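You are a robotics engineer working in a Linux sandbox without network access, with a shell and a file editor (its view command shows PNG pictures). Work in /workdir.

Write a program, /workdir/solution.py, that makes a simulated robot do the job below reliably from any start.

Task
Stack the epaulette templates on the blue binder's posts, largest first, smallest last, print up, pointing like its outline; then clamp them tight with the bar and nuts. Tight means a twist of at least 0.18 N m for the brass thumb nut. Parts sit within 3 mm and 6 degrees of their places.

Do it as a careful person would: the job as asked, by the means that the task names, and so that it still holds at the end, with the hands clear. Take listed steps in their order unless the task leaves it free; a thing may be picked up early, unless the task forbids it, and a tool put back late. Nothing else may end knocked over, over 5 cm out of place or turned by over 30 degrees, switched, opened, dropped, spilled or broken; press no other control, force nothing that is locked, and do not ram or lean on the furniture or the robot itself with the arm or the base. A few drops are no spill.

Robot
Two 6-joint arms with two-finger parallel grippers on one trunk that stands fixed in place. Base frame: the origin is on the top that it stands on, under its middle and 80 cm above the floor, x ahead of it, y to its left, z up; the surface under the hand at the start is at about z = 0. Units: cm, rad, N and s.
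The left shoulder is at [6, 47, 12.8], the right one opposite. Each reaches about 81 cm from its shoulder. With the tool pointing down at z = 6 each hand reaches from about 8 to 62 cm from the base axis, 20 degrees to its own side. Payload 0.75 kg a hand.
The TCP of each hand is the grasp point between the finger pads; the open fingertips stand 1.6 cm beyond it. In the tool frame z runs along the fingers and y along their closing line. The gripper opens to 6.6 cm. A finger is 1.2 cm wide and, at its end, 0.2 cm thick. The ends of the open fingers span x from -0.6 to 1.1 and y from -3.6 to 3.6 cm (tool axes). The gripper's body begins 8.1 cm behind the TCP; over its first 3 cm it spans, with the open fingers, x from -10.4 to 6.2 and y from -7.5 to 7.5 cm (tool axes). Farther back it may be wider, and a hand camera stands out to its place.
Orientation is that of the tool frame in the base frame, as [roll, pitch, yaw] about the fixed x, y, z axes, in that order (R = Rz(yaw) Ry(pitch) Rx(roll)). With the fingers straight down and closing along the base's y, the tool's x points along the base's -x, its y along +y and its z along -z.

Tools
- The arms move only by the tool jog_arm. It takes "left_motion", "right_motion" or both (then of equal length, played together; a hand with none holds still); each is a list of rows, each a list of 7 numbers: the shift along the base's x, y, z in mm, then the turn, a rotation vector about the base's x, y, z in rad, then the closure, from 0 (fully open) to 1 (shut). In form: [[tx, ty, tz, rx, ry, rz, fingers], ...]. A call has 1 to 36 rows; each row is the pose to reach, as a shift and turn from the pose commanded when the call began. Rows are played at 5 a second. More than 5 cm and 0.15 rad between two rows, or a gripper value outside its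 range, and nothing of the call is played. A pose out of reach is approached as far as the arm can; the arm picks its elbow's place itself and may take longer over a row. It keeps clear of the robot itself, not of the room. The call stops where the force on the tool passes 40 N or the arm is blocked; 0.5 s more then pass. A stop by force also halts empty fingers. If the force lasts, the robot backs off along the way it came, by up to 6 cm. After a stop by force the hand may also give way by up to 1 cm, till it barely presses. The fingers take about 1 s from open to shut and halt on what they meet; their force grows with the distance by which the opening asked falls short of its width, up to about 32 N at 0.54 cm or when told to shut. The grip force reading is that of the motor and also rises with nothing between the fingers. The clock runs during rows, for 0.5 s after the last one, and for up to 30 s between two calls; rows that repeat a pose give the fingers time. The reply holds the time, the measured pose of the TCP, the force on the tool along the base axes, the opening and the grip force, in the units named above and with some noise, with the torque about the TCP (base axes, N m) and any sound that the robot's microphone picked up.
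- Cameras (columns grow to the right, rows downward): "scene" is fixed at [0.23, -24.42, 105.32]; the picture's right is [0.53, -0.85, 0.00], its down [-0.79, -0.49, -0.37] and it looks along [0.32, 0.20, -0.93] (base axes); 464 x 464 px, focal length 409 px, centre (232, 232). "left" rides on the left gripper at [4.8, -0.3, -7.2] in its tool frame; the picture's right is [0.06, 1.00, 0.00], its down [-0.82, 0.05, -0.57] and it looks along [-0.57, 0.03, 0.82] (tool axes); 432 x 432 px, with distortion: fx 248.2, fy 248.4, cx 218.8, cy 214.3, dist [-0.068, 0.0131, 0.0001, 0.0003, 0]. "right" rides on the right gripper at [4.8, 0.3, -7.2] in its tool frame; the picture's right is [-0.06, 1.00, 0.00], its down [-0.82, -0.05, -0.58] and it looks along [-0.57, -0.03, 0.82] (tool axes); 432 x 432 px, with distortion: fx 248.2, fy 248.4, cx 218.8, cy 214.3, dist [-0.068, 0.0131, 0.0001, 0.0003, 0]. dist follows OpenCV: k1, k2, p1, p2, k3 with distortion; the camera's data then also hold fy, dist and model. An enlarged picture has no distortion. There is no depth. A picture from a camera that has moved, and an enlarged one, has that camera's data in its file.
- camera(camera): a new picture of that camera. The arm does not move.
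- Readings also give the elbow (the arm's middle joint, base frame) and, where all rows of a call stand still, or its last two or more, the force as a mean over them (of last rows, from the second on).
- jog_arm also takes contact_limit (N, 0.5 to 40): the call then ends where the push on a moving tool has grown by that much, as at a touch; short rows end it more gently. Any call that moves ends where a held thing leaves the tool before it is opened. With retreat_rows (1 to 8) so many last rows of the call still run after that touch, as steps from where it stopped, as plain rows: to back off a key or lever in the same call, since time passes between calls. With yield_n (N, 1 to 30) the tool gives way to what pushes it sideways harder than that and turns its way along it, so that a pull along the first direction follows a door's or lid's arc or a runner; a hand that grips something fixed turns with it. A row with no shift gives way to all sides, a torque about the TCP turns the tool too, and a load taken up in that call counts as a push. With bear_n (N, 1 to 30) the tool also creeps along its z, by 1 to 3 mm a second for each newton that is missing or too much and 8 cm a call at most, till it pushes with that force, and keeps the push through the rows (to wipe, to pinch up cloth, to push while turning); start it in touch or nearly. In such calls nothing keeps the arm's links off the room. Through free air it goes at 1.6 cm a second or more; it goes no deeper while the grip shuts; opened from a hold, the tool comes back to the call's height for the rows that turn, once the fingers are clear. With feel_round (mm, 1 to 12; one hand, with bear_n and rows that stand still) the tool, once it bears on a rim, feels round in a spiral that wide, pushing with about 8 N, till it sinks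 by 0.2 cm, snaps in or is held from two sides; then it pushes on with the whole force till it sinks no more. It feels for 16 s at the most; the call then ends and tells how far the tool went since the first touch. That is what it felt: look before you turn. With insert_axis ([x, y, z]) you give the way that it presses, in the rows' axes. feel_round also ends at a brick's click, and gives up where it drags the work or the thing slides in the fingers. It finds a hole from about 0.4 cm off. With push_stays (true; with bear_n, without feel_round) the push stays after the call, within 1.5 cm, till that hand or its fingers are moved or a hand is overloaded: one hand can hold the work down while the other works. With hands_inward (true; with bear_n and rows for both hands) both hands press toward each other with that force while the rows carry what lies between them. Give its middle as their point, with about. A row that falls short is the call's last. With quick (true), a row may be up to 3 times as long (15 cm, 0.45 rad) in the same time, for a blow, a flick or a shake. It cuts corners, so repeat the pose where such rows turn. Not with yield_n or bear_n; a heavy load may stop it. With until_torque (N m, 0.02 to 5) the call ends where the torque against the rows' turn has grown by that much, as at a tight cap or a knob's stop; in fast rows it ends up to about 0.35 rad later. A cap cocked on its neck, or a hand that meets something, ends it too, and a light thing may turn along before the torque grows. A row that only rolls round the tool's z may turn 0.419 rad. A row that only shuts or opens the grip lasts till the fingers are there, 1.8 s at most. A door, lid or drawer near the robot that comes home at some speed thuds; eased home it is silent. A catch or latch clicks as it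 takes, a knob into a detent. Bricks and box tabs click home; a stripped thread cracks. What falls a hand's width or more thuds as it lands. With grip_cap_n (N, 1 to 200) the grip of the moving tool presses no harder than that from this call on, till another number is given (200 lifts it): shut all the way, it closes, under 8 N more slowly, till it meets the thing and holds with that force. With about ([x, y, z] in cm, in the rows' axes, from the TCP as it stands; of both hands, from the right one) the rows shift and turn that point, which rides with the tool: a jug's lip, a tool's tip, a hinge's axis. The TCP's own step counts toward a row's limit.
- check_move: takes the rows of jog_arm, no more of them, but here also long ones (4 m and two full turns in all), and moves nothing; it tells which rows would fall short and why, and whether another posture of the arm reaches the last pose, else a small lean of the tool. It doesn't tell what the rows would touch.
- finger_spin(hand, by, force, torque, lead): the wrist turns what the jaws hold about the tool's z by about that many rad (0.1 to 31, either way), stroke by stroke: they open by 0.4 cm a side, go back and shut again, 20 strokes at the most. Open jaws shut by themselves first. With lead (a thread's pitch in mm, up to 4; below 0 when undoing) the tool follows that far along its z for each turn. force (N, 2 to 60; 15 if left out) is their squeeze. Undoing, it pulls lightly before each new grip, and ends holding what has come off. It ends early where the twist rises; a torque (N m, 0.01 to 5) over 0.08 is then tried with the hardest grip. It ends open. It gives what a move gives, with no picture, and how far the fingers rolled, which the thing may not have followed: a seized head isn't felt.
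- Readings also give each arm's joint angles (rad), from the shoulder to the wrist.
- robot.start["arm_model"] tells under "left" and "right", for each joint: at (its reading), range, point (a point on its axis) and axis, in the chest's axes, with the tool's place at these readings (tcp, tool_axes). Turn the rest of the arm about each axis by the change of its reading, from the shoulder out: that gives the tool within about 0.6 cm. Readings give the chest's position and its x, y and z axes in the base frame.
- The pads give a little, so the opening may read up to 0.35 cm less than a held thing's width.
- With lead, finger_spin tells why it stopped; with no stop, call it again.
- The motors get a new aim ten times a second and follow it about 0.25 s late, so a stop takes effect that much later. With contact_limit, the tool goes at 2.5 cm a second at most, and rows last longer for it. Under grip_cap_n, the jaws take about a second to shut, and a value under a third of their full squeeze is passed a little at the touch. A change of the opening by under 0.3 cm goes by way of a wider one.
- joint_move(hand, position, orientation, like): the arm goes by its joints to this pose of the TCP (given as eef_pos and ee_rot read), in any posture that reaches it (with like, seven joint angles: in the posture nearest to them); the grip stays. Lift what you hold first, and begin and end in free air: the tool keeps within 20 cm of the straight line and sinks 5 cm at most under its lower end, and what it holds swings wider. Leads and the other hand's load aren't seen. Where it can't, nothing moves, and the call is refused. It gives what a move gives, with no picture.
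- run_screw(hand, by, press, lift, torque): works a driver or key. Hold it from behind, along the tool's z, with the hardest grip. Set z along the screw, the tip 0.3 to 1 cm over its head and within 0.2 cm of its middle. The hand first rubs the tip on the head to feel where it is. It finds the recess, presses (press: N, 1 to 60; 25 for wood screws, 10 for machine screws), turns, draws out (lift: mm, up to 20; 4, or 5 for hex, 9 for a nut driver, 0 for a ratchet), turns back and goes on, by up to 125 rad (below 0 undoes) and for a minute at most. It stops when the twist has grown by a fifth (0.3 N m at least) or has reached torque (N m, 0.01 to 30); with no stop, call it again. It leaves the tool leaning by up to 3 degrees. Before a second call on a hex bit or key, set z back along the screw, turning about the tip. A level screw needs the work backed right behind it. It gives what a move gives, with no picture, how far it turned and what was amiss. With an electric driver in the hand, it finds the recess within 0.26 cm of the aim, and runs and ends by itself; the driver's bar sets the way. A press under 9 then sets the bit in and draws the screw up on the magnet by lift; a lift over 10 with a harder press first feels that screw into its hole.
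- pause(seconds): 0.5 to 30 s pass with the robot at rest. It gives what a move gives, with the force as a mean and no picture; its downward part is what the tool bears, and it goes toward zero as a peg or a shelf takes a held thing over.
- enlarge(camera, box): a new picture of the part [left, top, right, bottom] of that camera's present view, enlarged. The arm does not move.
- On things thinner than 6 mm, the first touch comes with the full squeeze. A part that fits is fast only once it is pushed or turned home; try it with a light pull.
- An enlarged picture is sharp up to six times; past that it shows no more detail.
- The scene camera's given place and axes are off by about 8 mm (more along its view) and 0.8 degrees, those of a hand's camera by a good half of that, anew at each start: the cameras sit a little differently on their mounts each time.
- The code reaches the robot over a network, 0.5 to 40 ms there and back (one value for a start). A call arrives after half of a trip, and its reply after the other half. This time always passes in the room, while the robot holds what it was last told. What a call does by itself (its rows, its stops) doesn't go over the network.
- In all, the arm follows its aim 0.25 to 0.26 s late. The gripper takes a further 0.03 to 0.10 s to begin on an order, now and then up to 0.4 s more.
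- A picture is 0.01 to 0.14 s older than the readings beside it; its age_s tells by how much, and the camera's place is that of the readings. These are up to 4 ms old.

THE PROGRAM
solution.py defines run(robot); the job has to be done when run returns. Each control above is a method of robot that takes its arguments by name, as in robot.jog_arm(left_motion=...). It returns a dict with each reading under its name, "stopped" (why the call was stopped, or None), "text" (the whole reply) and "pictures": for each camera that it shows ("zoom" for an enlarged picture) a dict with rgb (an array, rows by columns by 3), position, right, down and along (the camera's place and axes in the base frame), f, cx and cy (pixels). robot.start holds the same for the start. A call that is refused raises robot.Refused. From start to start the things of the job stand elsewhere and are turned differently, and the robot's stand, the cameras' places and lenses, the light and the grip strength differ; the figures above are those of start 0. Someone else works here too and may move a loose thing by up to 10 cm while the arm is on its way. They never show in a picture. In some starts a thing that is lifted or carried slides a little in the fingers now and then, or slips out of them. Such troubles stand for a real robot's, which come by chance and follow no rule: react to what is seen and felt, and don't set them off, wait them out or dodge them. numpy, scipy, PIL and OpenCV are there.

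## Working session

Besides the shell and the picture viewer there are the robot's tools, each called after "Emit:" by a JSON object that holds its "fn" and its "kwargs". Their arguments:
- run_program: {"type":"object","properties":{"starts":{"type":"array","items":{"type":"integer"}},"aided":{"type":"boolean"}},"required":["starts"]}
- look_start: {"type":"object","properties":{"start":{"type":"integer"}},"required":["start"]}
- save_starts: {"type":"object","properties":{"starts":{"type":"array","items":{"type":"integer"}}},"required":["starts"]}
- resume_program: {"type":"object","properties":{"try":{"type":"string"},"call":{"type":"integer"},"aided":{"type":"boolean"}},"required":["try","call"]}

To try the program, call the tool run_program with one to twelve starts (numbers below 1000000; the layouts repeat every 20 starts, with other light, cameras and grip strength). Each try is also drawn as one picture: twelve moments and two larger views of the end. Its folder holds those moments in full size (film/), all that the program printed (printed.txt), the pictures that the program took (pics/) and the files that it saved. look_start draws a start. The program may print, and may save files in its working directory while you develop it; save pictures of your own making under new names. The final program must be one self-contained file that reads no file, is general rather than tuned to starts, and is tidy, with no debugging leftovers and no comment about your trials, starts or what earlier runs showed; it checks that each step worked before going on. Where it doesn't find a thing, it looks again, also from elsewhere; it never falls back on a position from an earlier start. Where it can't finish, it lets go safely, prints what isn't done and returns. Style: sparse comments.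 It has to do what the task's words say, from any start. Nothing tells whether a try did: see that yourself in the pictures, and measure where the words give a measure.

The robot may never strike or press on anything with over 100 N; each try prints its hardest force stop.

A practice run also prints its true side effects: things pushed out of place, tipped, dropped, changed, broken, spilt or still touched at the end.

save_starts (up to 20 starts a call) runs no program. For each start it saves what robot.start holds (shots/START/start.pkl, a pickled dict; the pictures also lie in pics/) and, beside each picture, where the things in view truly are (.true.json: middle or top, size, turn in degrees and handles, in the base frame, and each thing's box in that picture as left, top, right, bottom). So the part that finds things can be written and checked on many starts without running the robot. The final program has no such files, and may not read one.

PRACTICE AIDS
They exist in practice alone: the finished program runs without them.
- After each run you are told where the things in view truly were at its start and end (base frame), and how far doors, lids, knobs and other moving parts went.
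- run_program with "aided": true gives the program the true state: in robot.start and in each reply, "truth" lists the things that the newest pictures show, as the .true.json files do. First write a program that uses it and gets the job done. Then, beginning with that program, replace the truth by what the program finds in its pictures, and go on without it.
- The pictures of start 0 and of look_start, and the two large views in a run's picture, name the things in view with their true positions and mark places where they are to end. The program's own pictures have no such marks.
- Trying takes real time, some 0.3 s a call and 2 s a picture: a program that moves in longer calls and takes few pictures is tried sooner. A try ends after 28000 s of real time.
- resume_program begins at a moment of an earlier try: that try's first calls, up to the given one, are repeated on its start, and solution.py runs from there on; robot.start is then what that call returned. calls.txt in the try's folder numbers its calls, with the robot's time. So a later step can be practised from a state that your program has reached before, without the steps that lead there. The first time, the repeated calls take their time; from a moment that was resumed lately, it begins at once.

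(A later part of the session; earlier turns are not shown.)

```bash
cd /workdir && ls && wc -l src/*.py && cat src/a_head.py src/b_shapes.py
```

```text
dev
pics
runs
shots
solution.py
src
src_022
src_024
start0
   96 src/a_head.py
  141 src/b_shapes.py
  200 src/c_vision.py
  332 src/d_arm.py
  227 src/e_find.py
  259 src/f_job.py
  272 src/g_flats.py
  293 src/h_nuts.py
 1820 total
"""Stack the epaulette templates on the binder's posts and clamp them with the bar and nuts.

Lengths are in cm. A flat part's frame has its origin on the top face, midway between the holes,
with x toward the point and z up.
"""
from collections import Counter
from contextlib import suppress
from copy import copy
from functools import partial
from itertools import product

import cv2
import numpy as np
from scipy.ndimage import gaussian_filter1d, map_coordinates
from scipy.spatial.transform import Rotation

UP = np.array([0.0, 0.0, 1.0])
DOWN = np.diag([-1.0, 1.0, -1.0])

BOARD_Z, PAD_Z, PLATE_Z, POST_Z = 0.9, 1.7, 2.1, 6.9
SHOULDER_Z = 5.1  # Here the posts widen from thread to shaft.
HOLE_X = 3.0
SIZES = ["3XL", "2XL", "XL", "L", "M", "S"]
# The nut is a knurled disc on top of a hub.
NUT_RADIUS, NUT_HEIGHT, NUT_BORE, DISC_HEIGHT, HUB_RADIUS = 1.34, 1.4, 0.4, 0.94, 0.89
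NUT_MIDDLE = -NUT_HEIGHT / 2 * UP
# Sideways shifts to try in turn where a part doesn't go on.
SEEKING = 0.15 * np.array([(0, 0), (0, 0), (0, 1), (0, -1), (1, 0), (-1, 0)])


class Trouble(Exception):
    """A step did not work."""


class Lost(Trouble):
    """A part was not found anywhere."""


class OutOfReach(Trouble):
    """No grasp reaches both a part and its goal."""


def turn(v):
    return cv2.Rodrigues(np.asarray(v, float))[0]


def rotvec(R):
    return Rotation.from_matrix(R).as_rotvec()


def norm(v):
    return float(np.linalg.norm(v))


class Pose:
    def __init__(self, p=(0, 0, 0), R=None):
        self.p = np.array(p, float)
        self.R = np.eye(3) if R is None else R

    def __matmul__(self, other):
        return Pose(self.R @ other.p + self.p, self.R @ other.R)

    def __call__(self, points):
        return np.asarray(points, float) @ self.R.T + self.p

    def inv(self):
        return Pose(-self.R.T @ self.p, self.R.T)

    def raised(self, dz):
        return Pose(self.p + dz * UP, self.R)

    def nudged(self, d):
        """Shifted by d[:3] and turned about its origin by d[3:], in the outer frame's axes."""
        return Pose(self.p + d[:3], turn(d[3:]) @ self.R)

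    def minus(self, other):
        return np.r_[self.p - other.p, rotvec(self.R @ other.R.T)]

    @property
    def yaw(self):
        return float(np.arctan2(self.R[1, 0], self.R[0, 0]))

    @property
    def tilt(self):
        return float(np.arccos(np.clip(self.R[2, 2], -1, 1)))


def level(x, y, z, yaw=0.0):
    return Pose((x, y, z), turn(yaw * UP))


def pointing_down(yaw, lean=0.0):
    """Tool axes with the camera looking toward yaw; leaning brings the camera overhead."""
    return turn(yaw * UP) @ turn((0, lean, 0)) @ DOWN


# ---------------------------------------------------------------- shapes

def polygon_edges(corners, least, step=0.25):
    points, normals = [], []
    for a, b in zip(corners, np.roll(corners, -1, 0)):
        length = norm(b - a)
        d = (b - a) / length
        for s in np.linspace(step, length - step, max(int(length / step) - 1, least)):
            points.append([*(a + s * d), 0])
            normals.append([d[1], -d[0], 0])
    return np.array(points), np.array(normals)


def circle_edges(x, radius, count, z=0.0):
    a = np.arange(count) * 2 * np.pi / count
    normals = np.c_[np.cos(a), np.sin(a), 0 * a]
    return radius * normals + (x, 0, z), normals


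def pentagon(back, shoulder, tip, back_half, shoulder_half):
    return np.array([[back, -back_half], [shoulder, -shoulder_half], [tip, 0],
                     [shoulder, shoulder_half], [back, back_half]])


def rectangle(x, y):
    return np.array([[-x, -y], [x, -y], [x, y], [-x, y]])


def inset(corners, by):
    d = np.roll(corners, -1, 0) - corners
    inward = np.c_[-d[:, 1], d[:, 0]] / np.linalg.norm(d, axis=1)[:, None]
    before = np.roll(inward, 1, 0)
    return corners + by * (inward + before) / (1 + (inward * before).sum(1))[:, None]


class Edges:
    """A model to fit to pictures. Edges fainter than this share of its strong ones don't count."""
    faint, line, shiny = 0.2, 0.0, False


class Shape(Edges):
    """Edge points of a flat face. The colour mix falls along the normals, or peaks on a line that wide."""

    def __init__(self, name, corners, mix, thickness=0.0, hole=0.0, line=0.0, shiny=False, least=0):
        self.name, self.corners, self.mix = name, corners, np.float32(mix)
        self.thickness, self.line, self.shiny = thickness, line, shiny
        self.points, self.normals = polygon_edges(corners, least)
        for x in (-HOLE_X, HOLE_X) if hole else ():
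            points, normals = circle_edges(x, hole, 20)
            self.points, self.normals = np.r_[self.points, points], np.r_[self.normals, -normals]
        self.tangents = np.cross(UP, self.normals)
        self.width = float(np.interp(0, corners[:2, 0], -2 * corners[:2, 1]))
        self.underside = np.c_[corners, np.full(len(corners), -thickness)]
        self.mark = self

    def tone(self, view, pose):
        return view.rgb @ self.mix


class Nut(Edges):
    """The nut's face. It mirrors the light, so any change of colour counts as its edge."""
    name, width, thickness, faint = "thumb nut", 2 * NUT_RADIUS, NUT_HEIGHT, 0.08

    def __init__(self):
        (rim, outward), (bore, inward) = circle_edges(0, NUT_RADIUS, 40), circle_edges(0, NUT_BORE, 24)
        self.points, self.normals = np.r_[rim, bore], np.r_[outward, -inward]
        self.tangents = np.cross(UP, self.normals)
        self.face = np.r_[circle_edges(0, 0.75, 16)[0], circle_edges(0, 1.0, 16)[0]]

    def tone(self, view, pose):
        return 70 * np.log(view.rgb + 25)


class NutBody(Nut):
    """All the edges that a view shows of a nut in that pose."""
    RINGS = [circle_edges(0, NUT_RADIUS, 36), circle_edges(0, NUT_RADIUS, 36, -DISC_HEIGHT),
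             circle_edges(0, NUT_BORE, 28), circle_edges(0, NUT_BORE, 28, -NUT_HEIGHT),
             circle_edges(0, HUB_RADIUS, 20, -NUT_HEIGHT)]
    FLANK = [(NUT_RADIUS, z) for z in (-0.2, -0.4, -0.6, -0.8)] + [(HUB_RADIUS, z) for z in (-1.1, -1.25)]

    def __init__(self, view, pose):
        eye = pose.inv()(view.pose.p)
        edges = [np.c_[points, normals, np.cross(UP, normals)] for points, normals in self.RINGS]
        if norm(eye[:2]) > 0.3 * norm(eye):
            side = np.cross(UP, eye) / norm(eye[:2])
            edges.append([np.r_[r * out + z * UP, out, UP] for r, z in self.FLANK for out in (side, -side)])
        else:
            edges.pop()  # Face on, the hub does not stand out from the disc.
        edges = np.concatenate(edges)
        x, y, z = (edges[:, :3] + np.arange(0.05, 3, 0.1)[:, None, None] * (eye - edges[:, :3]) / norm(eye)).T
        radius = np.where(z > -DISC_HEIGHT, NUT_RADIUS, HUB_RADIUS) - 0.03
        hidden = np.any((z < -0.005) & (z > 0.005 - NUT_HEIGHT) & (np.hypot(x, y) < radius), 1)
        self.points, self.normals, self.tangents = np.hsplit(edges[~hidden], 3)


def nut_underside(pose):
    return min(pose(points)[:, 2].min() for points, _ in NutBody.RINGS)


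def template_shape(k):
    half, side = 6.9 - 0.3 * k, 2.75 - 0.15 * k
    corners = pentagon(-half, half - 1.8, half, side, side - 0.3)
    shape = Shape(f"template {SIZES[k]}", corners, (0, 1, 0), 0.4, 0.45)
    shape.mark = Shape("printed border", inset(corners, 0.305), (-0.6, -0.6, 0), line=0.04, least=28)
    return shape


PLATE = Shape("binder", rectangle(8, 4), (-1, 0, 1))
OUTLINE = Shape("binder outline", pentagon(-7.31, 5.47, 7.25, 3.22, 2.91), (1, 0, 0), line=0.22)
TEMPLATES = [template_shape(k) for k in range(len(SIZES))]
BAR = Shape("clamp bar", rectangle(4.66, 1.275), (-0.5, 0, 1), 0.8, 0.48, shiny=True)
BAR.mark = Shape("bar over the templates", rectangle(4.65, 1.27), (-0.8, 0, 1), 0.8, 0.48, shiny=True)
NUT = Nut()

TIP_X, TIP_Z, TIP_HALF, TIP_THICKNESS = 0.33, 1.645, 0.5, 0.2


def finger_contour(width, side):
    """Corners of a finger as the hand's camera sees it, in the tool frame."""
    corners = np.array([[1.36, 1.31, -1], [0.825, 0.165, TIP_Z], [0.825, 0, TIP_Z],
                        [-0.17, 0, TIP_Z], [-1.09, 0.25, -1]])
    return (corners + (0, width / 2, 0)) * (1, side, 1)


class Fingers(Edges):
    def __init__(self, width):
        points, normals, tangents = [], [], []
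        for side in (-1, 1):
            c = finger_contour(width, side)
            for a, b, inward, spots in ((c[0], c[1], (-1, 0, 0), np.linspace(0, 0.9, 12)),
                                        (c[2], c[3], (0, side, 0), np.linspace(0.25, 0.75, 6)),
                                        (c[3], c[4], (0, side, 0), np.linspace(0.1, 1, 12))):
                points += [a + s * (b - a) for s in spots]
                normals += [inward] * len(spots)
                tangents += [(b - a) / norm(b - a)] * len(spots)
        self.points, self.normals, self.tangents = np.array(points), np.array(normals, float), np.array(tangents)

    def tone(self, view, pose):
        return view.rgb.mean(2)
```

```bash
cd /workdir && cat src/c_vision.py src/d_arm.py
```

```text
# ---------------------------------------------------------------- pictures

class Fit:
    def __init__(self, pose, covariance, support, seen):
        self.pose, self.covariance = pose, covariance
        self.support, self.seen = support, seen

    def good(self, support=0.7, seen=0.5):
        return bool(self.support >= support and self.seen >= seen)


class View:
    """A picture with the pose of its camera."""

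    def __init__(self, picture, pose=None):
        self.rgb = np.asarray(picture["rgb"], np.float32)
        if pose is None:
            axes = np.array([picture["right"], picture["down"], picture["along"]], float).T
            pose = Pose(picture["position"], Rotation.from_matrix(axes).as_matrix())
        self.pose = pose
        self.focal = np.array([picture["f"], picture.get("fy") or picture["f"]], float)
        self.centre = np.array([picture["cx"], picture["cy"]]) - 0.5
        self.dist = picture["dist"] if picture.get("dist") is not None else np.zeros(5)
        self.clear = np.zeros(self.rgb.shape[:2], np.uint8)
        self.clear[3:-3, 3:-3] = 1

    def within(self, frame):
        """The same picture, with places reckoned in another frame."""
        view = copy(self)
        view.pose = frame.inv() @ self.pose
        return view

    def project(self, points):
        c = (np.asarray(points, float) - self.pose.p) @ self.pose.R
        xy = np.clip(c[..., :2] / np.maximum(c[..., 2:], 0.1), -2, 2)
        x, y = xy[..., 0], xy[..., 1]
        k1, k2, p1, p2, k3 = self.dist
        r = x * x + y * y
        g = 1 + r * (k1 + r * (k2 + r * k3))
        bent = np.stack([x * g + 2 * p1 * x * y + p2 * (r + 2 * x * x),
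                         y * g + p1 * (r + 2 * y * y) + 2 * p2 * x * y], -1)
        return bent * self.focal + self.centre

    def slid_to(self, point, z):
        """The point at height z that the camera sees in the same direction."""
        sight = point - self.pose.p
        return point + sight * (z - point[2]) / sight[2]

    def hide(self, points):
        cv2.fillConvexPoly(self.clear, cv2.convexHull(np.round(self.project(points)).astype(np.int32)), 0)

    def hide_fingers(self, tool, width):
        for side in (-1, 1):
            c = finger_contour(width - 0.2, side)
            self.hide(tool(np.r_[c + (0.1, 0, 0), [c[1] + 2.5 * (c[0] - c[1]), c[3] + 4.2 * (c[4] - c[3]),
                                                   (0, 9 * side, -4)]]))

    def shows(self, uv):
        return map_coordinates(self.clear, [uv[..., 1], uv[..., 0]], order=0) > 0

    def colours(self, points):
        uv = self.project(points)
        uv = uv[self.shows(uv)].astype(np.float32)
        return cv2.remap(self.rgb, uv[None], None, cv2.INTER_LINEAR)[0] if len(uv) else np.zeros((1, 3), np.float32)

    def flatten(self, low, high, z, scale):
        """The plane at height z as a picture (columns along x, rows along y), and where it is in view."""
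        x, y = np.meshgrid(np.arange(low[0], high[0], 1 / scale), np.arange(low[1], high[1], 1 / scale))
        uv = self.project(np.dstack([x, y, 0 * x + z])).astype(np.float32)
        shrink = self.focal[0] / norm(self.pose.p - (x.mean(), y.mean(), z)) / scale
        rgb = cv2.GaussianBlur(self.rgb, (0, 0), 0.4 * shrink) if shrink > 1.3 else self.rgb
        return (cv2.remap(rgb, uv[..., 0], uv[..., 1], cv2.INTER_LINEAR, borderMode=cv2.BORDER_REPLICATE),
                cv2.remap(self.clear, uv[..., 0], uv[..., 1], cv2.INTER_NEAREST).astype(np.float32))

    def match(self, shape, centre, reach, heights, yaws, scale=10, count=1):
        """The best (score, pose) pairs for the shape lying level within reach of centre."""
        size = int(np.linalg.norm(shape.points, axis=1).max() * scale) + 2
        low = np.asarray(centre[:2]) - reach - size / scale
        high = np.asarray(centre[:2]) + reach + (size + 1) / scale
        best, choice, choices = -1.0, 0, []
        for z in heights:
            rgb, clear = self.flatten(low, high, z, scale)
            grey, floor = rgb @ shape.mix, 2 + 0.03 * cv2.blur(rgb.mean(2), (9, 9))
            if shape.line:
                ridge = cv2.GaussianBlur(grey, (0, 0), 1.2) - cv2.GaussianBlur(grey, (0, 0), 3)
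                fields = [clear * ridge / (np.abs(ridge) + floor)]
            else:
                grey = cv2.GaussianBlur(grey, (0, 0), 0.9)
                fields = [-cv2.Sobel(grey, cv2.CV_32F, a, 1 - a, scale=0.25) for a in (1, 0)]
                gain = clear / (np.hypot(*fields) + 2 * floor)
                fields = [f * gain for f in fields]
            for yaw in yaws:
                R = turn(yaw * UP)
                col, row = np.round((shape.points @ R.T)[:, :2] * scale + size).astype(int).T
                score = 0
                for field, weights in zip(fields, [1.0] if shape.line else (shape.normals @ R.T).T):
                    kernel = np.zeros((2 * size + 1, 2 * size + 1), np.float32)
                    np.add.at(kernel, (row, col), weights / len(row))
                    score = score + cv2.matchTemplate(field, kernel, cv2.TM_CCORR)
                choice, best = np.where(score > best, len(choices), choice), np.maximum(score, best)
                choices.append((z, yaw))
        found = []
        for _ in range(count):
            _, top, _, spot = cv2.minMaxLoc(best)
            found.append((top, level(*(low + (np.array(spot) + size) / scale), *choices[choice[spot[::-1]]])))
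            cv2.circle(best, spot, int(2.4 * scale), -1.0, -1)
        return found

    def edges(self, grey, points, normals, tangents, reach, line):
        """For each model point the nearby image edge: its place, its normal and its contrast."""
        uv = self.project(points)
        along = self.project(points + 0.01 * tangents) - uv
        along /= np.linalg.norm(along, axis=1)[:, None] + 1e-12
        across = np.c_[along[:, 1], -along[:, 0]]
        stretch = 100 * (across * (self.project(points + 0.01 * normals) - uv)).sum(1)
        across *= np.sign(stretch)[:, None]
        s = np.arange(-reach - 6, reach + 6.01, 0.25)
        spots = uv[:, None, None] + s[:, None, None] * across[:, None, None] \
            + np.arange(-1, 2)[:, None] * along[:, None, None]
        profiles = np.array([map_coordinates(layer, [spots[..., 1], spots[..., 0]], order=1, mode="nearest").mean(2)
                             for layer in np.atleast_3d(grey).transpose(2, 0, 1)])
        profile = profiles[0]
        if len(profiles) > 1:
            response = np.linalg.norm(gaussian_filter1d(profiles, 3, order=1), axis=0) * 10
        elif line:
            sigma = max(3.5, 2 * line * np.median(np.abs(stretch)))
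            smooth, side = gaussian_filter1d(profile, sigma), int(2.6 * sigma)
            ridge = smooth - np.maximum(np.roll(smooth, side, 1), np.roll(smooth, -side, 1))
            response = 2 * np.minimum(-gaussian_filter1d(profile, sigma, order=2) * sigma ** 2, ridge)
        else:
            response = -gaussian_filter1d(profile, 3, order=1) * 10
        before, here, after = response[:, 23:-25], response[:, 24:-24], response[:, 25:-23]
        s = s[24:-24]
        rank = here * (here >= before) * (here > after) / (1 + (s / reach) ** 2)
        i = np.arange(len(uv)), rank.argmax(1)
        offset = s[i[1]] + 0.125 * (before[i] - after[i]) / np.minimum(before[i] - 2 * here[i] + after[i], -1e-6)
        found = rank[i] > 0
        return uv + (offset * found)[:, None] * across, across, here[i] * found

    def fit(self, shape, guess, slack=(0.5, 0.05), reaches=(6, 4, 2.5, 2)):
        """Pose of the shape from its edges; slack is how far the guess may be off along and about its axes."""
        grey, axes = shape.tone(self, guess), np.kron(np.eye(2), guess.R)
        prior = axes @ np.diag(np.repeat(slack, 6 // len(slack)) ** -2.0) @ axes.T
        pose, usable = guess, np.ones(len(shape.points), bool)
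        if shape.shiny:
            sight = guess.inv()(self.pose.p) - shape.points
            usable = (sight * shape.normals).sum(1) < 0.04 * sight[:, 2]
        for reach in reaches:
            shown = self.shows(self.project(pose(shape.points))) & usable
            if shown.sum() < 12:
                return Fit(guess, np.linalg.inv(prior), 0.0, 0.0)
            points = shape.points[shown]
            target, across, contrast = self.edges(grey, pose(points), shape.normals[shown] @ pose.R.T,
                                                  shape.tangents[shown] @ pose.R.T, reach, shape.line)
            sharp = contrast > max(5.0, shape.faint * np.percentile(contrast, 75))

            def misses(at):
                return ((self.project(at(points)) - target) * across).sum(1)

            for spread in np.geomspace(reach / 2, max(reach / 7, 0.3), 5):
                miss = misses(pose)
                jacobian = np.array([misses(pose.nudged(d)) - miss for d in 1e-4 * np.eye(6)]).T / 1e-4
                weight = sharp / (1 + (miss / spread) ** 2) ** 2 / max(spread, 0.5) ** 2
                information = jacobian.T @ (weight[:, None] * jacobian) + prior
                pull = jacobian.T @ (weight * miss) + prior @ pose.minus(guess)
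                pose = pose.nudged(-np.linalg.solve(information, pull))
        support = np.mean(sharp & (np.abs(misses(pose)) < 0.4 * reaches[-1]))
        return Fit(pose, np.linalg.inv(information), float(support), shown.sum() / usable.sum())

    def best_fit(self, shape, guesses, slack, reaches=(7, 4, 2.5, 2), enough=0.93):
        best = None
        for guess in guesses:
            fit = self.fit(shape, guess, slack, reaches)
            if best is None or fit.support * (fit.seen > 0.4) > best.support * (best.seen > 0.4) + 0.02:
                best = fit
            if best.good(enough):
                break
        return best



class Label:
    """The large print between a template's holes, as one view showed it."""
    HALF, SCALE = np.array([2.2, 1.2]), 16

    def __init__(self, view, pose):
        self.ink = self.sample(view, pose, 0)

    def sample(self, view, pose, margin):
        rgb, clear = view.within(pose).flatten(-self.HALF - margin, self.HALF + margin, 0, self.SCALE)
        light = np.log(cv2.GaussianBlur(rgb.mean(2), (0, 0), 0.8) + 10)
        paper = cv2.GaussianBlur(light * clear, (0, 0), 4) / (cv2.GaussianBlur(clear, (0, 0), 4) + 1e-4)
        return (light - paper) * clear

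    def find(self, view, pose, margin):
        """How well the print is seen on a face within margin of the pose, and that face's pose."""
        scores = cv2.matchTemplate(self.sample(view, pose, margin), self.ink, cv2.TM_CCORR_NORMED)
        _, likeness, _, spot = cv2.minMaxLoc(scores)
        return likeness, pose @ Pose((*(np.array(spot) / self.SCALE - margin), 0))

# ---------------------------------------------------------------- arms

JOINTS = [0, 1, 3, 4, 5, 6]
MAX_SPAN = 58.0
MAX_SAG = 0.05
# How far friction lets each joint trail its command, and how uncertain a small step of it is.
PLAY = np.array([0.004, 0.012, 0.006, 0.003, 0.0025, 0.004])
JERK = np.array([0.0012, 0.003, 0.003, 0.002, 0.002, 0.002])
# Spread of an arm's unknown errors: joint zeros, sag, base pose, camera mount.
ERROR_SPREAD = np.r_[np.radians([0.9, 0.4, 0.4, 2.5, 1.6, 3.2]), [0.003] * 4,
                     [0.35] * 3, [0.004] * 3, 0.38, 0.38, 0.9, [0.007] * 3]


class Arm:
    """One arm: its kinematics with calibrated errors, and moves that allow for joint friction."""

    def __init__(self, robot, side):
        self.robot, self.side, self.sign = robot, side, 1 if side == "left" else -1
        start, model = robot.start, robot.start["arm_model"][side]
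        chest = Pose(start["chest position"], np.array(start["chest axes"], float).T)
        self.zero, self.range = np.array(model["at"])[JOINTS], np.array(model["range"])[JOINTS]
        self.pivots = chest(np.array(model["point"])[JOINTS])
        self.axes = np.array(model["axis"])[JOINTS] @ chest.R.T
        self.axes /= np.linalg.norm(self.axes, axis=1)[:, None]
        self.home = chest @ Pose(model["tcp"], Rotation.from_matrix(np.array(model["tool_axes"]).T).as_matrix())
        self.roll_sign = np.sign(self.axes[5] @ self.home.R[:, 2])
        self.wrist = self.home.inv()(self.pivots[4])
        self.error = np.zeros(len(ERROR_SPREAD))
        self.play, self.lag = PLAY.copy(), np.zeros(6)
        self.closure = 0.0
        self.read(start)
        self.given_mount = self.chain(self.q)[0].inv() @ View(start["pictures"][side]).pose
        self.command, self.sag, self.adrift = self.q.copy(), np.zeros(6), True

    def anchor(self):
        """Gives the command afresh. After a stop it is known only roughly, and a roll would wobble."""
        pose, angles = self.chain(self.command)[0], np.array(self.reply[self.side + "_joint angles"])
        angles[JOINTS] = self.command
        self.call("joint_move", hand=self.side, position=pose.p.tolist(), like=angles.tolist(),
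                  orientation=Rotation.from_matrix(pose.R).as_euler("xyz").tolist())
        self.lag, self.adrift = np.clip(self.command - self.q - self.sag, -self.play, self.play), False

    def call(self, control, **arguments):
        try:
            self.read(getattr(self.robot, control)(**arguments))
        except self.robot.Refused as refusal:
            raise Trouble(f"a move of the {self.side} arm was refused: {refusal}") from None
        return self.reply["stopped"] or ("short of its aim" if "out of reach" in self.reply["text"] else None)

    def chain(self, q):
        """Tool pose and Jacobian of the ideal arm."""
        link, axes, pivots = Pose(), [], []
        for axis, pivot, angle in zip(self.axes, self.pivots, q - self.zero):
            axes.append(link.R @ axis)
            pivots.append(link(pivot))
            R = turn(axis * angle)
            link = link @ Pose(pivot - R @ pivot, R)
        tool = link @ self.home
        return tool, np.r_[np.cross(axes, tool.p - np.array(pivots)).T, np.array(axes).T]

    def true_chain(self, q, error=None):
        error = self.error if error is None else error
        q = q + error[:6]
        q[1:5] += error[6:10] * self.chain(q)[1][2, 1:5] / 30
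        tool, jacobian = self.chain(q)
        return Pose(self.pivots[1]).nudged(error[10:16]) @ Pose(-self.pivots[1]) @ tool, jacobian

    def mount(self, error=None):
        return self.given_mount @ Pose().nudged((self.error if error is None else error)[16:])

    @property
    def tool(self):
        return self.true_chain(self.q)[0]

    @property
    def spin(self):
        """How far the tool is rolled about its z from looking away from the shoulder."""
        return self.q[5] * self.roll_sign

    @property
    def twist(self):
        """The torque that opposes a positive roll."""
        return -self.torque @ self.tool.R[:, 2]

    def facing(self, point, spin, lean=0.0):
        out = point - self.pivots[1]
        return pointing_down(np.arctan2(out[1], out[0]) - spin, lean)

    def solve(self, pose, q, chain=None):
        for _ in range(40):
            tool, jacobian = (chain or self.true_chain)(q)
            miss = pose.minus(tool)
            if np.abs(miss).max() < 2e-5:
                return q
            step = np.linalg.lstsq(jacobian, miss, rcond=1e-5)[0]
            q = q + step * min(1, 0.5 / np.abs(step[:5]).max())
        return None

    def span(self, pose):
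        return norm(pose(self.wrist) - self.pivots[1])

    def posture(self, pose, margin=0.06):
        """Elbow-up joint angles for this tool pose, or None where it is out of reach."""
        if self.span(pose) > MAX_SPAN + 1.5:
            return None
        out = pose(self.wrist) - self.pivots[1]
        q = np.array([np.arctan2(out[1], out[0]) * self.axes[0, 2], 0.2, 1.4, 0, 1.5, 0])
        tool, jacobian = self.true_chain(q)
        q[5] = rotvec(pose.R @ tool.R.T) @ jacobian[3:, 5]
        q = self.solve(pose, q)
        if q is None:
            return None
        q[5] = (q[5] + np.pi) % (2 * np.pi) - np.pi
        return q if np.all((q > self.range[:, 0] + margin) & (q < self.range[:, 1] - margin)) else None

    def reaches(self, *poses):
        return all(self.span(pose) < MAX_SPAN and self.posture(pose, 0.15) is not None for pose in poses)

    def above(self, pose, height):
        """The pose lifted to that height, and drawn toward the shoulder as far as the reach asks."""
        pose = pose.raised(max(height - pose.p[2], 0))
        out = pose(self.wrist) - self.pivots[1]
        excess = norm(out[:2]) - np.sqrt((MAX_SPAN + 1) ** 2 - out[2] ** 2)
        return Pose(pose.p - max(excess, 0) * out * (1, 1, 0) / norm(out[:2]), pose.R)

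    def read(self, reply):
        side = self.side
        tool = Pose(reply[side + "_eef_pos"], Rotation.from_euler("xyz", reply[side + "_ee_rot"]).as_matrix())
        angles = np.array(reply[side + "_joint angles"])[JOINTS]
        q = self.solve(tool, angles, self.chain)
        self.q = angles if q is None else q
        self.force, self.torque = np.array(reply[side + "_force"]), np.array(reply[side + "_torque"])
        self.width, self.reply = reply[side + "_width"], reply

    def motion(self, rows):
        return {self.side + "_motion": [[*(10 * row[:3]).tolist(), *row[3:].tolist(), self.closure] for row in rows]}

    def play_rows(self, rows, command, **options):
        stopped = self.call("jog_arm", **self.motion(rows), **options)
        self.command = self.q + self.sag if stopped else command
        self.adrift |= bool(stopped)
        return stopped

    def clears_body(self, pose):
        """Whether the robot lets the hand come down to the pose, with some room to spare."""
        inward = (self.pivots[1] - pose.p) * (1, 1, 0)
        high = self.posture(self.above(pose, POST_Z + 4))
        low = self.posture(Pose(pose.p + 0.6 * (inward / norm(inward) - UP), pose.R))
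        if high is None or low is None:
            return False
        origin = self.chain(self.command)[0]
        rows = [self.chain(q + self.sag)[0].minus(origin) for q in (*np.linspace(self.q, high, 13)[1:], low)]
        for before, row in zip(rows, rows[1:]):
            if norm((row - before)[3:]) > np.pi:
                row[3:] *= 1 - 2 * np.pi / norm(row[3:])  # The same turn, counted on past half a circle.
        try:
            return "robot's body" not in self.robot.check_move(**self.motion(rows))["text"]
        except self.robot.Refused:
            return True

    def follow(self, path, rest=0, pressing=False, **options):
        """Plays joint angles. Each joint's command leads it by its friction lag, on the side it moves to."""
        start, lag, last, rows = self.q, self.lag.copy(), self.q.copy(), [np.zeros(6)]
        origin = self.chain(self.command)[0]
        for done, q in enumerate(path):
            if len(rows) > 28 or norm(rows[-1][3:]) > 2.6:
                return self.follow(path[:done], **options) or self.follow(path[done:], rest, pressing, **options)
            moves = np.abs(q - last) > 0.0007
            lag[moves] = (np.sign(q - last) * self.play)[moves]
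            last[moves] = q[moves]
            row = self.chain(last + lag + self.sag)[0].minus(origin)
            pieces = int(max(norm((row - rows[-1])[:3]) / 4.8, norm((row - rows[-1])[3:]) / 0.145)) + 1
            rows += list(np.linspace(rows[-1], row, pieces + 1)[1:])
        rows = [0.6 * rows[1], rows[1]] if len(rows) == 2 and rest > 1 else rows[1:]
        stopped = self.play_rows(rows + rows[-1:] * rest, last + lag + self.sag, **options)
        if stopped or pressing:
            self.lag = np.zeros(6) if stopped else lag
            return stopped
        short = np.where(np.abs(last - start) < 0.05, last - self.q, 0)
        if rest > 1 and np.abs(last - start).max() < 0.05 and norm(self.force) < 8:
            learnt = self.play + 0.12 * np.sign(lag) * short * (lag * self.lag < 0)
            self.play = np.clip(learnt, 0.5 * PLAY, 1.8 * PLAY)
        self.lag = np.clip(lag + short, -self.play, self.play)
        self.sag = np.clip(self.command - self.q - self.lag, -MAX_SAG, MAX_SAG)
        return None

    def relax(self):
        """Takes the friction lag out of the command, so that the joints don't creep."""
        self.lag = np.zeros(6)
        self.follow([self.q])

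    def roll(self, angle, step=0.4, rest=0, **options):
        """Turns the tool about its own z, which takes the last joint alone."""
        origin, count = self.chain(self.command)[0], int(abs(angle) / step) + 1
        rows = list(np.outer(np.arange(1, count + 1) / count, np.r_[0, 0, 0, origin.R[:, 2] * angle]))
        command = self.command + np.r_[np.zeros(5), angle * self.roll_sign]
        command = self.solve(origin @ level(0, 0, 0, angle), command, self.chain)
        stopped = self.play_rows(rows + rows[-1:] * rest, command, **options)
        self.lag = np.clip(self.command - self.q - self.sag, -self.play, self.play)
        return stopped

    def line(self, pose, step=3.0):
        """Joint path that takes the tool straight to the pose."""
        goal = self.posture(pose)
        if goal is None:
            raise Trouble(f"the {self.side} hand cannot reach {np.round(pose.p, 1)}")
        here, path = self.tool, []
        d = pose.minus(here)
        turns = [self.chain(q)[0] for q in np.linspace(self.q, goal, 5)]
        swing = sum(norm(b.minus(a)[3:]) for a, b in zip(turns, turns[1:]))
        count = int(max(norm(d[:3]) / step, swing / 0.1)) + 1
        for s in np.arange(1, count + 1) / count:
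            q = self.q + s * (goal - self.q)
            straight = self.solve(Pose(here.p + s * d[:3], self.true_chain(q)[0].R), q)
            path.append(q if straight is None else straight)
        return path

    def move(self, pose, step=3.0, rest=0, **options):
        return self.follow(self.line(pose, step), rest, **options)

    def expect_no(self, stop):
        if stop:
            raise Trouble(f"the {self.side} arm was {stop}")

    def go(self, pose, **options):
        self.expect_no(self.move(pose, **options))

    def step(self, pose, point=(0, 0, 0), weights=(1, 1, 1, 4, 4, 4), within=0.0, pressing=False):
        """A small step toward the pose, by those joints that will bring the tool's point nearest."""
        tool, jacobian = self.true_chain(self.q)
        arm = tool.R @ point
        jacobian = np.r_[jacobian[:3] + np.cross(jacobian[3:].T, arm).T, jacobian[3:]] * np.c_[list(weights)]
        miss = (pose @ Pose(point)).minus(tool @ Pose(point)) * weights
        best, change = norm(miss) ** 2, None
        if norm(miss) < within:
            return False
        for free in map(np.array, product((False, True), repeat=6)):
            dq = np.zeros(6)
            dq[free] = np.linalg.lstsq(jacobian[:, free], miss, rcond=1e-4)[0] if free.any() else 0
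            doubt = free * JERK * np.where(dq * self.lag < 0, 1.5, 1) + 0.05 * np.abs(dq)
            cost = norm(jacobian @ dq - miss) ** 2 + norm(jacobian * doubt) ** 2
            if cost < best - 1e-9:
                best, change = cost, dq
        if change is None:
            return False
        if np.abs(change).max() > 0.06:
            self.go(pose, step=1.0, rest=2, pressing=pressing)
        else:
            self.expect_no(self.follow([self.q + change], 2, pressing))
        return True

    def wiggle(self, pose, shift):
        """Sweeps the tool to either side of the pose, which presses it on something."""
        poses = [Pose(pose.p + s * shift, pose.R) for s in (0.5, 1, 0.5, 0, -0.5, -1, -0.5, 0)]
        self.expect_no(self.follow([self.solve(pose, self.q) for pose in poses], 2, pressing=True))

    def settle(self, pose, within, tries=4, **options):
        for _ in range(tries):
            if not self.step(pose, within=within, **options):
                break
            print("    trim", mm(self.tool.minus(pose)), self.force)  #DBG
            if norm(self.force) > 12:
                break

    def aim_width(self, width):
        """Sets the opening that the fingers take during the next move."""
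        self.closure = float(np.clip(1 - width / 6.6, 0, 1))

    def grip(self, width, rest=1, **options):
        self.aim_width(width)
        return self.roll(0.0, rest=rest, **options)

    def look(self):
        picture = self.robot.camera(camera=self.side)["pictures"][self.side]
        tool = self.tool
        view = View(picture, tool @ self.mount())
        view.hide_fingers(tool, self.width)
        return view


class Calibration:
    """Least-squares estimate of both arms' errors and the binder's pose from pictures."""

    def __init__(self, arms, binder):
        self.arms, self.first = arms, binder
        self.offset, self.sightings = np.zeros(3), []

    def binder(self, offset=None):
        x, y, yaw = self.offset if offset is None else offset
        return self.first.nudged(np.array([x, y, 0, 0, 0, yaw]))

    def loosen(self):
        """Lets the binder have moved since the sightings so far."""
        self.sightings = [(k, lambda error, _, miss=miss, then=self.offset: miss(error, then), whiten)
                          for k, miss, whiten in self.sightings]

    def add_binder(self, arm, view, fit):
        q, seen = arm.q.copy(), view.pose.inv() @ fit.pose

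        def miss(error, offset):
            return (arm.true_chain(q, error)[0] @ arm.mount(error) @ seen).minus(self.binder(offset))

        self.add(arm, miss, fit.covariance + np.diag(np.repeat([0.025, 0.002], 3) ** 2))

    def add_fingers(self, arm, view, fit):
        seen, axes = view.pose.inv() @ fit.pose, np.kron(np.eye(2), fit.pose.R)

        def miss(error, offset):
            return (arm.mount(error) @ seen).minus(Pose())

        self.add(arm, miss, axes.T @ fit.covariance @ axes + np.diag(np.repeat([0.03, 0.01], 3) ** 2))

    def add(self, arm, miss, covariance):
        self.sightings.append((self.arms.index(arm), miss, np.linalg.inv(np.linalg.cholesky(covariance))))
        n = len(ERROR_SPREAD)
        prior = np.diag(np.r_[2.0, 2.0, 0.2, ERROR_SPREAD, ERROR_SPREAD] ** -2.0)
        x = np.concatenate([self.offset] + [a.error for a in self.arms])
        for _ in range(3 if len(self.sightings) < 16 else 1):
            information, pull = prior.copy(), prior @ x
            for k, misses, whiten in self.sightings:
                own = np.r_[0:3, 3 + k * n:3 + (k + 1) * n]
                values = np.array([misses(y[3:], y[:3]) for y in x[own] + 1e-5 * np.eye(n + 4, n + 3, -1)]) @ whiten.T
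                jacobian = (values[1:] - values[0]) / 1e-5
                weight = 1 / max(1.0, norm(values[0]) / 5) if misses is not miss else 1.0
                information[np.ix_(own, own)] += weight * jacobian @ jacobian.T
                pull[own] += weight * jacobian @ values[0]
            x = x - np.linalg.solve(information, pull)
        self.offset = x[:3]
        for k, a in enumerate(self.arms):
            a.error = x[3 + k * n:3 + (k + 1) * n]
```

```bash
cd /workdir && cat src/e_find.py
```

```text
# ---------------------------------------------------------------- finding things

TABLE_TILES = [(x, y) for x in (22, 50) for y in (6, 34, -22)]
TILE_REACH = 15.0
CLOSE_TILES = [(x, y) for y in (0, 18, -18, 34, -34) for x in (34, 18, 50)]
ALL_ROUND = np.radians(np.arange(0, 360, 4))
NUT_HEIGHTS = (BOARD_Z + NUT_HEIGHT, NUT_HEIGHT)
NUT_ATTITUDES = [level(0, 0, 0, yaw) @ Pose(R=turn((0, tilt, 0))) @ Pose(-NUT_MIDDLE)
                 for tilt, count in zip(np.linspace(0, np.pi, 9), (1, 8, 12, 18, 30, 18, 12, 8, 1))
                 for yaw in np.arange(count) * 2 * np.pi / count]


def around(value, spread, count):
    return value + np.linspace(-spread, spread, count)


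def match_near(view, shape, guess, reach, heights, yaws):
    """The best score and pose of the shape, parallel to the guess and near it."""
    score, pose = view.within(guess).match(shape, (0, 0), reach, heights, yaws)[0]
    return score, guess @ pose


def identify(view, shapes, guess, heights, slack):
    """Which of the shapes lies near the guess, and its fit. A small one looks like a larger one lying lower."""
    frames = [Pose(view.slid_to(guess.p, z), guess.R) for z in heights]
    fits = []
    for shape in shapes:
        hits = [match_near(view, shape, frame, 1.2, [0], around(0, 0.06, 5)) for frame in frames]
        fits.append(view.fit(shape, max(hits, key=lambda hit: hit[0])[1], slack))
    return max(zip(shapes, fits), key=lambda pair: pair[1].support)


def fit_askew(view, shape, guess):
    """A flat part that lies near the guess at any slant."""
    frames = [level(*guess.p, guess.yaw) @ Pose(R=turn((roll, pitch, 0)))
              for roll, pitch in product(around(0, 0.6, 5), around(0, 0.5, 5))]
    hits = [match_near(view, shape, frame, 2.0, (-1, 0, 1, 2), around(0, 0.15, 5)) for frame in frames]
    return view.best_fit(shape, [pose for _, pose in sorted(hits, key=lambda hit: -hit[0])[:6]], (0.5, 0.12))


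def spot_flat_parts(view, centre, reach, heights=(1.8,), slack=(0.3, 0.3, 0.3, 0.02, 0.02, 0.05)):
    """The (shape, fit) pairs of the templates and the bar that the view shows."""
    guesses = [hit for k in (1, 4) for hit in view.match(TEMPLATES[k], centre, reach, heights, ALL_ROUND, 5, 6)]
    found = []
    for score, pose in sorted(guesses, key=lambda hit: -hit[0]):
        if score > 0.36 and all(norm((pose.p - fit.pose.p)[:2]) > 3.2 for _, fit in found):
            shape, fit = identify(view, TEMPLATES, pose, heights, slack)
            if fit.good(0.6):
                found.append((shape, fit))
    score, pose = view.match(BAR, centre, reach, np.add(heights, 0.4), ALL_ROUND[:45], 7)[0]
    fit = view.fit(BAR, pose, slack)
    if score > 0.45 and fit.good(0.55):
        found.append((BAR, fit))
    return found


def fit_held(view, shape, pose, may_slide):
    """A flat part between the fingers, where it can have slid along its length and tipped."""
    tips = [Pose((0, 0, z), turn((0, pitch, 0))) for pitch in (0, -0.12, 0.12, -0.25, 0.25) for z in (0, -0.4, 0.4)]
    slides = [Pose((x, 0, 0)) for x in sorted(np.arange(-8, 9) * 0.4, key=abs)]
    for changes in (tips, slides, tips, slides) if may_slide else (tips,):
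        fit = view.best_fit(shape.mark, [pose @ change for change in changes], (0.3, 0.08, 0.25, 0.02, 0.1, 0.015),
                            enough=0.88)
        if fit.good(0.88):
            break
        x, _, z, _, pitch, _ = (pose.inv() @ fit.pose).minus(Pose())
        pose = pose @ Pose((x, 0, z), turn((0, pitch, 0)))
    return fit


def peaks(field, low, z, scale, count, least, apart):
    """The places of the highest values in a flattened picture."""
    for _ in range(count):
        _, top, _, spot = cv2.minMaxLoc(field)
        if top > least:
            yield np.r_[low + np.array(spot) / scale, z]
        cv2.circle(field, spot, apart * scale, 0.0, -1)


def dark_spots(view, centre, reach, z, count):
    """Places on the plane z where something the size of the nut's bore is darker than all round it."""
    scale, low = 8, np.asarray(centre[:2]) - reach - 1
    rgb, clear = view.flatten(low, low + 2 * reach + 2, z, scale)
    light = np.log(cv2.GaussianBlur(rgb.mean(2), (0, 0), 1.0) + 15)
    ring = cv2.circle(np.zeros((13, 13), np.uint8), (6, 6), 6, 1)
    depth = (cv2.erode(light, ring) - light) * cv2.erode(clear, ring) * (cv2.blur(rgb[..., 0], (13, 13)) > 45)
    return peaks(depth, low, z, scale, count, 0.15, 1)


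def knurled_spots(view, centre, reach, z, count):
    """Places on the plane z where something yellowish the size of the nut is rougher than all round it."""
    scale, low = 12, np.asarray(centre[:2]) - reach - 1
    rgb, clear = view.flatten(low, low + 2 * reach + 2, z, scale)
    light = np.log(rgb.mean(2) + 15)
    grain = np.abs(light - cv2.GaussianBlur(light, (0, 0), 0.3 * scale)) * (rgb[..., 2] < 0.8 * rgb[..., 1])
    grain = cv2.GaussianBlur(grain, (0, 0), 0.5 * scale)
    ring = cv2.circle(np.zeros((55, 55), np.float32), (27, 27), 27, 1)
    return peaks((grain - cv2.filter2D(grain, -1, ring / ring.sum())) * clear, low, z, scale, count, 0.04, 2)


def fit_nut(view, guesses, slack=(0.4, 0.4, 0.4, 0.003, 0.003, 0.01), shape=NUT):
    pixels = view.focal[0] / norm(guesses[0].p - view.pose.p)
    return view.best_fit(shape, guesses, slack, np.maximum(pixels * np.array([0.3, 0.2, 0.15, 0.14]), 2), 0.78)


def fit_nut_body(view, pose, shift, tilt):
    return fit_nut(view, [pose], (shift, shift, shift, tilt, tilt, 0.01), NutBody(view, pose))


def guess_nut_poses(view, point, heights, reach):
    """Poses of a nut whose middle is seen near the point, those that follow the picture's edges best first."""
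    blur = max(0.06 * view.focal[0] / norm(point - view.pose.p), 0.7)
    light = cv2.GaussianBlur(NUT.tone(view, None), (0, 0), blur)
    slope = blur * (cv2.Sobel(light, -1, 1, 0) + 1j * cv2.Sobel(light, -1, 0, 1))
    # Squaring doubles the angles, so that an edge counts whichever of its sides is the lighter.
    field = view.clear * (slope ** 2).mean(2) / ((np.abs(slope) ** 2).mean(2) + 25 ** 2)
    shifts = np.array(list(product(*2 * [np.arange(-reach, reach, 0.1)], [0])))
    hits = []
    for attitude in NUT_ATTITUDES:
        body = NutBody(view, Pose(point) @ attitude)
        for middle in [view.slid_to(point, z) for z in heights]:
            points = attitude(body.points) + middle
            uv = view.project(points)
            along = (view.project(points + 0.01 * body.tangents @ attitude.R.T) - uv) @ (1, 1j)
            moves = view.project(middle + shifts) - view.project(middle)
            u, v = np.clip(np.round(uv + moves[:, None]).astype(int), 0, np.subtract(field.T.shape, 1)).T
            scores = -(np.exp(-2j * np.angle(along)) @ field[v, u]).real / len(uv)
            hits.append((scores.max(), Pose(middle + shifts[scores.argmax()]) @ attitude))
    return [pose for _, pose in sorted(hits, key=lambda hit: -hit[0])]


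def fit_nut_jointly(views, guess):
    """Its support is nil unless each of the views shows a brass nut there."""
    poses = [fit_nut_body(view, guess, 0.4, 0.15).pose for view in views]
    middle = merge([(view.pose.p, pose(NUT_MIDDLE)) for view, pose in zip(views, poses)])
    pose = Pose(middle, Rotation.from_matrix([pose.R for pose in poses]).mean().as_matrix()) @ Pose(-NUT_MIDDLE)
    fits = [fit_nut_body(view, pose, 0.03, 0.02) for view in views]
    shown = all(fit.good(0.5, 0.6) and is_brass(view.colours(pose(0.7 * NUT.face - 0.4 * UP)))
                for view, fit in zip(views, fits))
    print("     any", round(np.degrees(pose.tilt)), middle, np.array([fit.support for fit in fits]), shown) if VERBOSE else 0  #DBG
    return Fit(pose, None, shown * np.mean([fit.support for fit in fits]), 1.0)


def fit_any_nut(views, point, heights=np.arange(0.7, 6.2, 0.9), reach=1.5):
    """The best fit of a nut whose middle is seen near the point, however it lies."""
    fits = []
    for view in views:
        tried = Counter()
        for pose in guess_nut_poses(view, point, heights, reach)[:40]:
            tried[round(pose.tilt, 1)] += 1
            if tried[round(pose.tilt, 1)] <= 2:
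                fits.append(fit_nut_jointly(views, fit_nut_body(view, pose, 0.4, 0.15).pose))
    return max(fits, key=lambda fit: fit.support)


def identify_nut(view, bore, heights):
    """The fit of a nut whose bore is seen at this point: level at one of the heights, or else tilted."""
    sight, points = bore - view.pose.p, [view.slid_to(bore, z) for z in heights]
    fit = max((fit_nut(view, [Pose(p)], (0.3, 0.3, 0.02, 0.003, 0.003, 0.01)) for p in points),
              key=lambda fit: fit.support)
    if fit.support < 0.7:
        guesses = [Pose(points[0], turn(tilt * axis)) for tilt in (0.35, 0.8, 1.2) for axis in circle_edges(0, 1, 8)[0]]
        tilted = fit_nut(view, [g for g in guesses if g.R[:, 2] @ sight < -0.35 * norm(sight)], (0.4, 0.2))
        if tilted.support > fit.support + 0.15:
            return tilted
    return fit


def is_brass(colours):
    red, green, blue = np.median(colours, 0)
    return blue < 0.8 * min(red, green) or min(red, green, blue) > 190


def is_nut(view, fit):
    """A fair fit does where the face is evenly shaded."""
    points = fit.pose(NUT.face)
    if not (fit.good(0.55, 0.6) and is_brass(view.colours(points))):
        return False
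    light = np.log(view.colours(points).mean(1) + 15)
    plane = np.c_[NUT.face[:, :2], np.ones(len(points))][view.shows(view.project(points))]
    return fit.support > 0.7 or np.abs(plane @ np.linalg.lstsq(plane, light, rcond=None)[0] - light).mean() < 0.03


def spot_nuts(view, centre, reach, heights=NUT_HEIGHTS):
    bores = [bore for bore in dark_spots(view, centre, reach, np.mean(heights), 6)
             if is_brass(view.colours(NUT.face + bore))]
    return [(NUT, fit) for fit in (identify_nut(view, bore, heights) for bore in bores) if is_nut(view, fit)]


def merge(sightings):
    """The point that best agrees with (camera, point) pairs, each surer across its sight than along it."""
    sights = [(point - camera) / norm(point - camera) for camera, point in sightings]
    weights = [np.eye(3) - 0.97 * np.outer(sight, sight) for sight in sights]
    return np.linalg.solve(sum(weights), sum(w @ point for w, (_, point) in zip(weights, sightings)))


def roughness(view, points):
    """How much edge the picture shows at these points; a bare surface shows little."""
    light = np.log(cv2.GaussianBlur(view.rgb, (0, 0), 1.5) + 40)
    slope = np.hypot(cv2.Sobel(light, -1, 1, 0), cv2.Sobel(light, -1, 0, 1)).mean(2) / 8
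    uv = view.project(points)
    return np.where(view.shows(uv), map_coordinates(slope, [uv[..., 1], uv[..., 0]], order=1), 0.01)


class SceneCamera:
    def __init__(self, robot):
        self.robot = robot
        self.shift = np.zeros(3)
        self.whole = View(robot.start["pictures"]["scene"])

    def look(self):
        self.whole = View(self.robot.camera(camera="scene")["pictures"]["scene"])
        return self.whole

    def enlarge(self, centre, reach):
        """Enlarged view of a square of the table, or None where that is out of the picture."""
        uv = self.whole.project(np.c_[rectangle(reach, reach) + centre[:2], np.ones(4)] - self.shift)
        rows, columns = self.whole.clear.shape
        low, high = np.maximum(uv.min(0), 0), np.minimum(uv.max(0), (columns, rows))
        if np.any(high - low < 24):
            return None
        reply = self.robot.enlarge(camera="scene", box=[int(v) for v in (*low, *high)])
        view = View(reply["pictures"]["zoom"])
        view.pose = Pose(view.pose.p + self.shift, view.pose.R)
        return view
```

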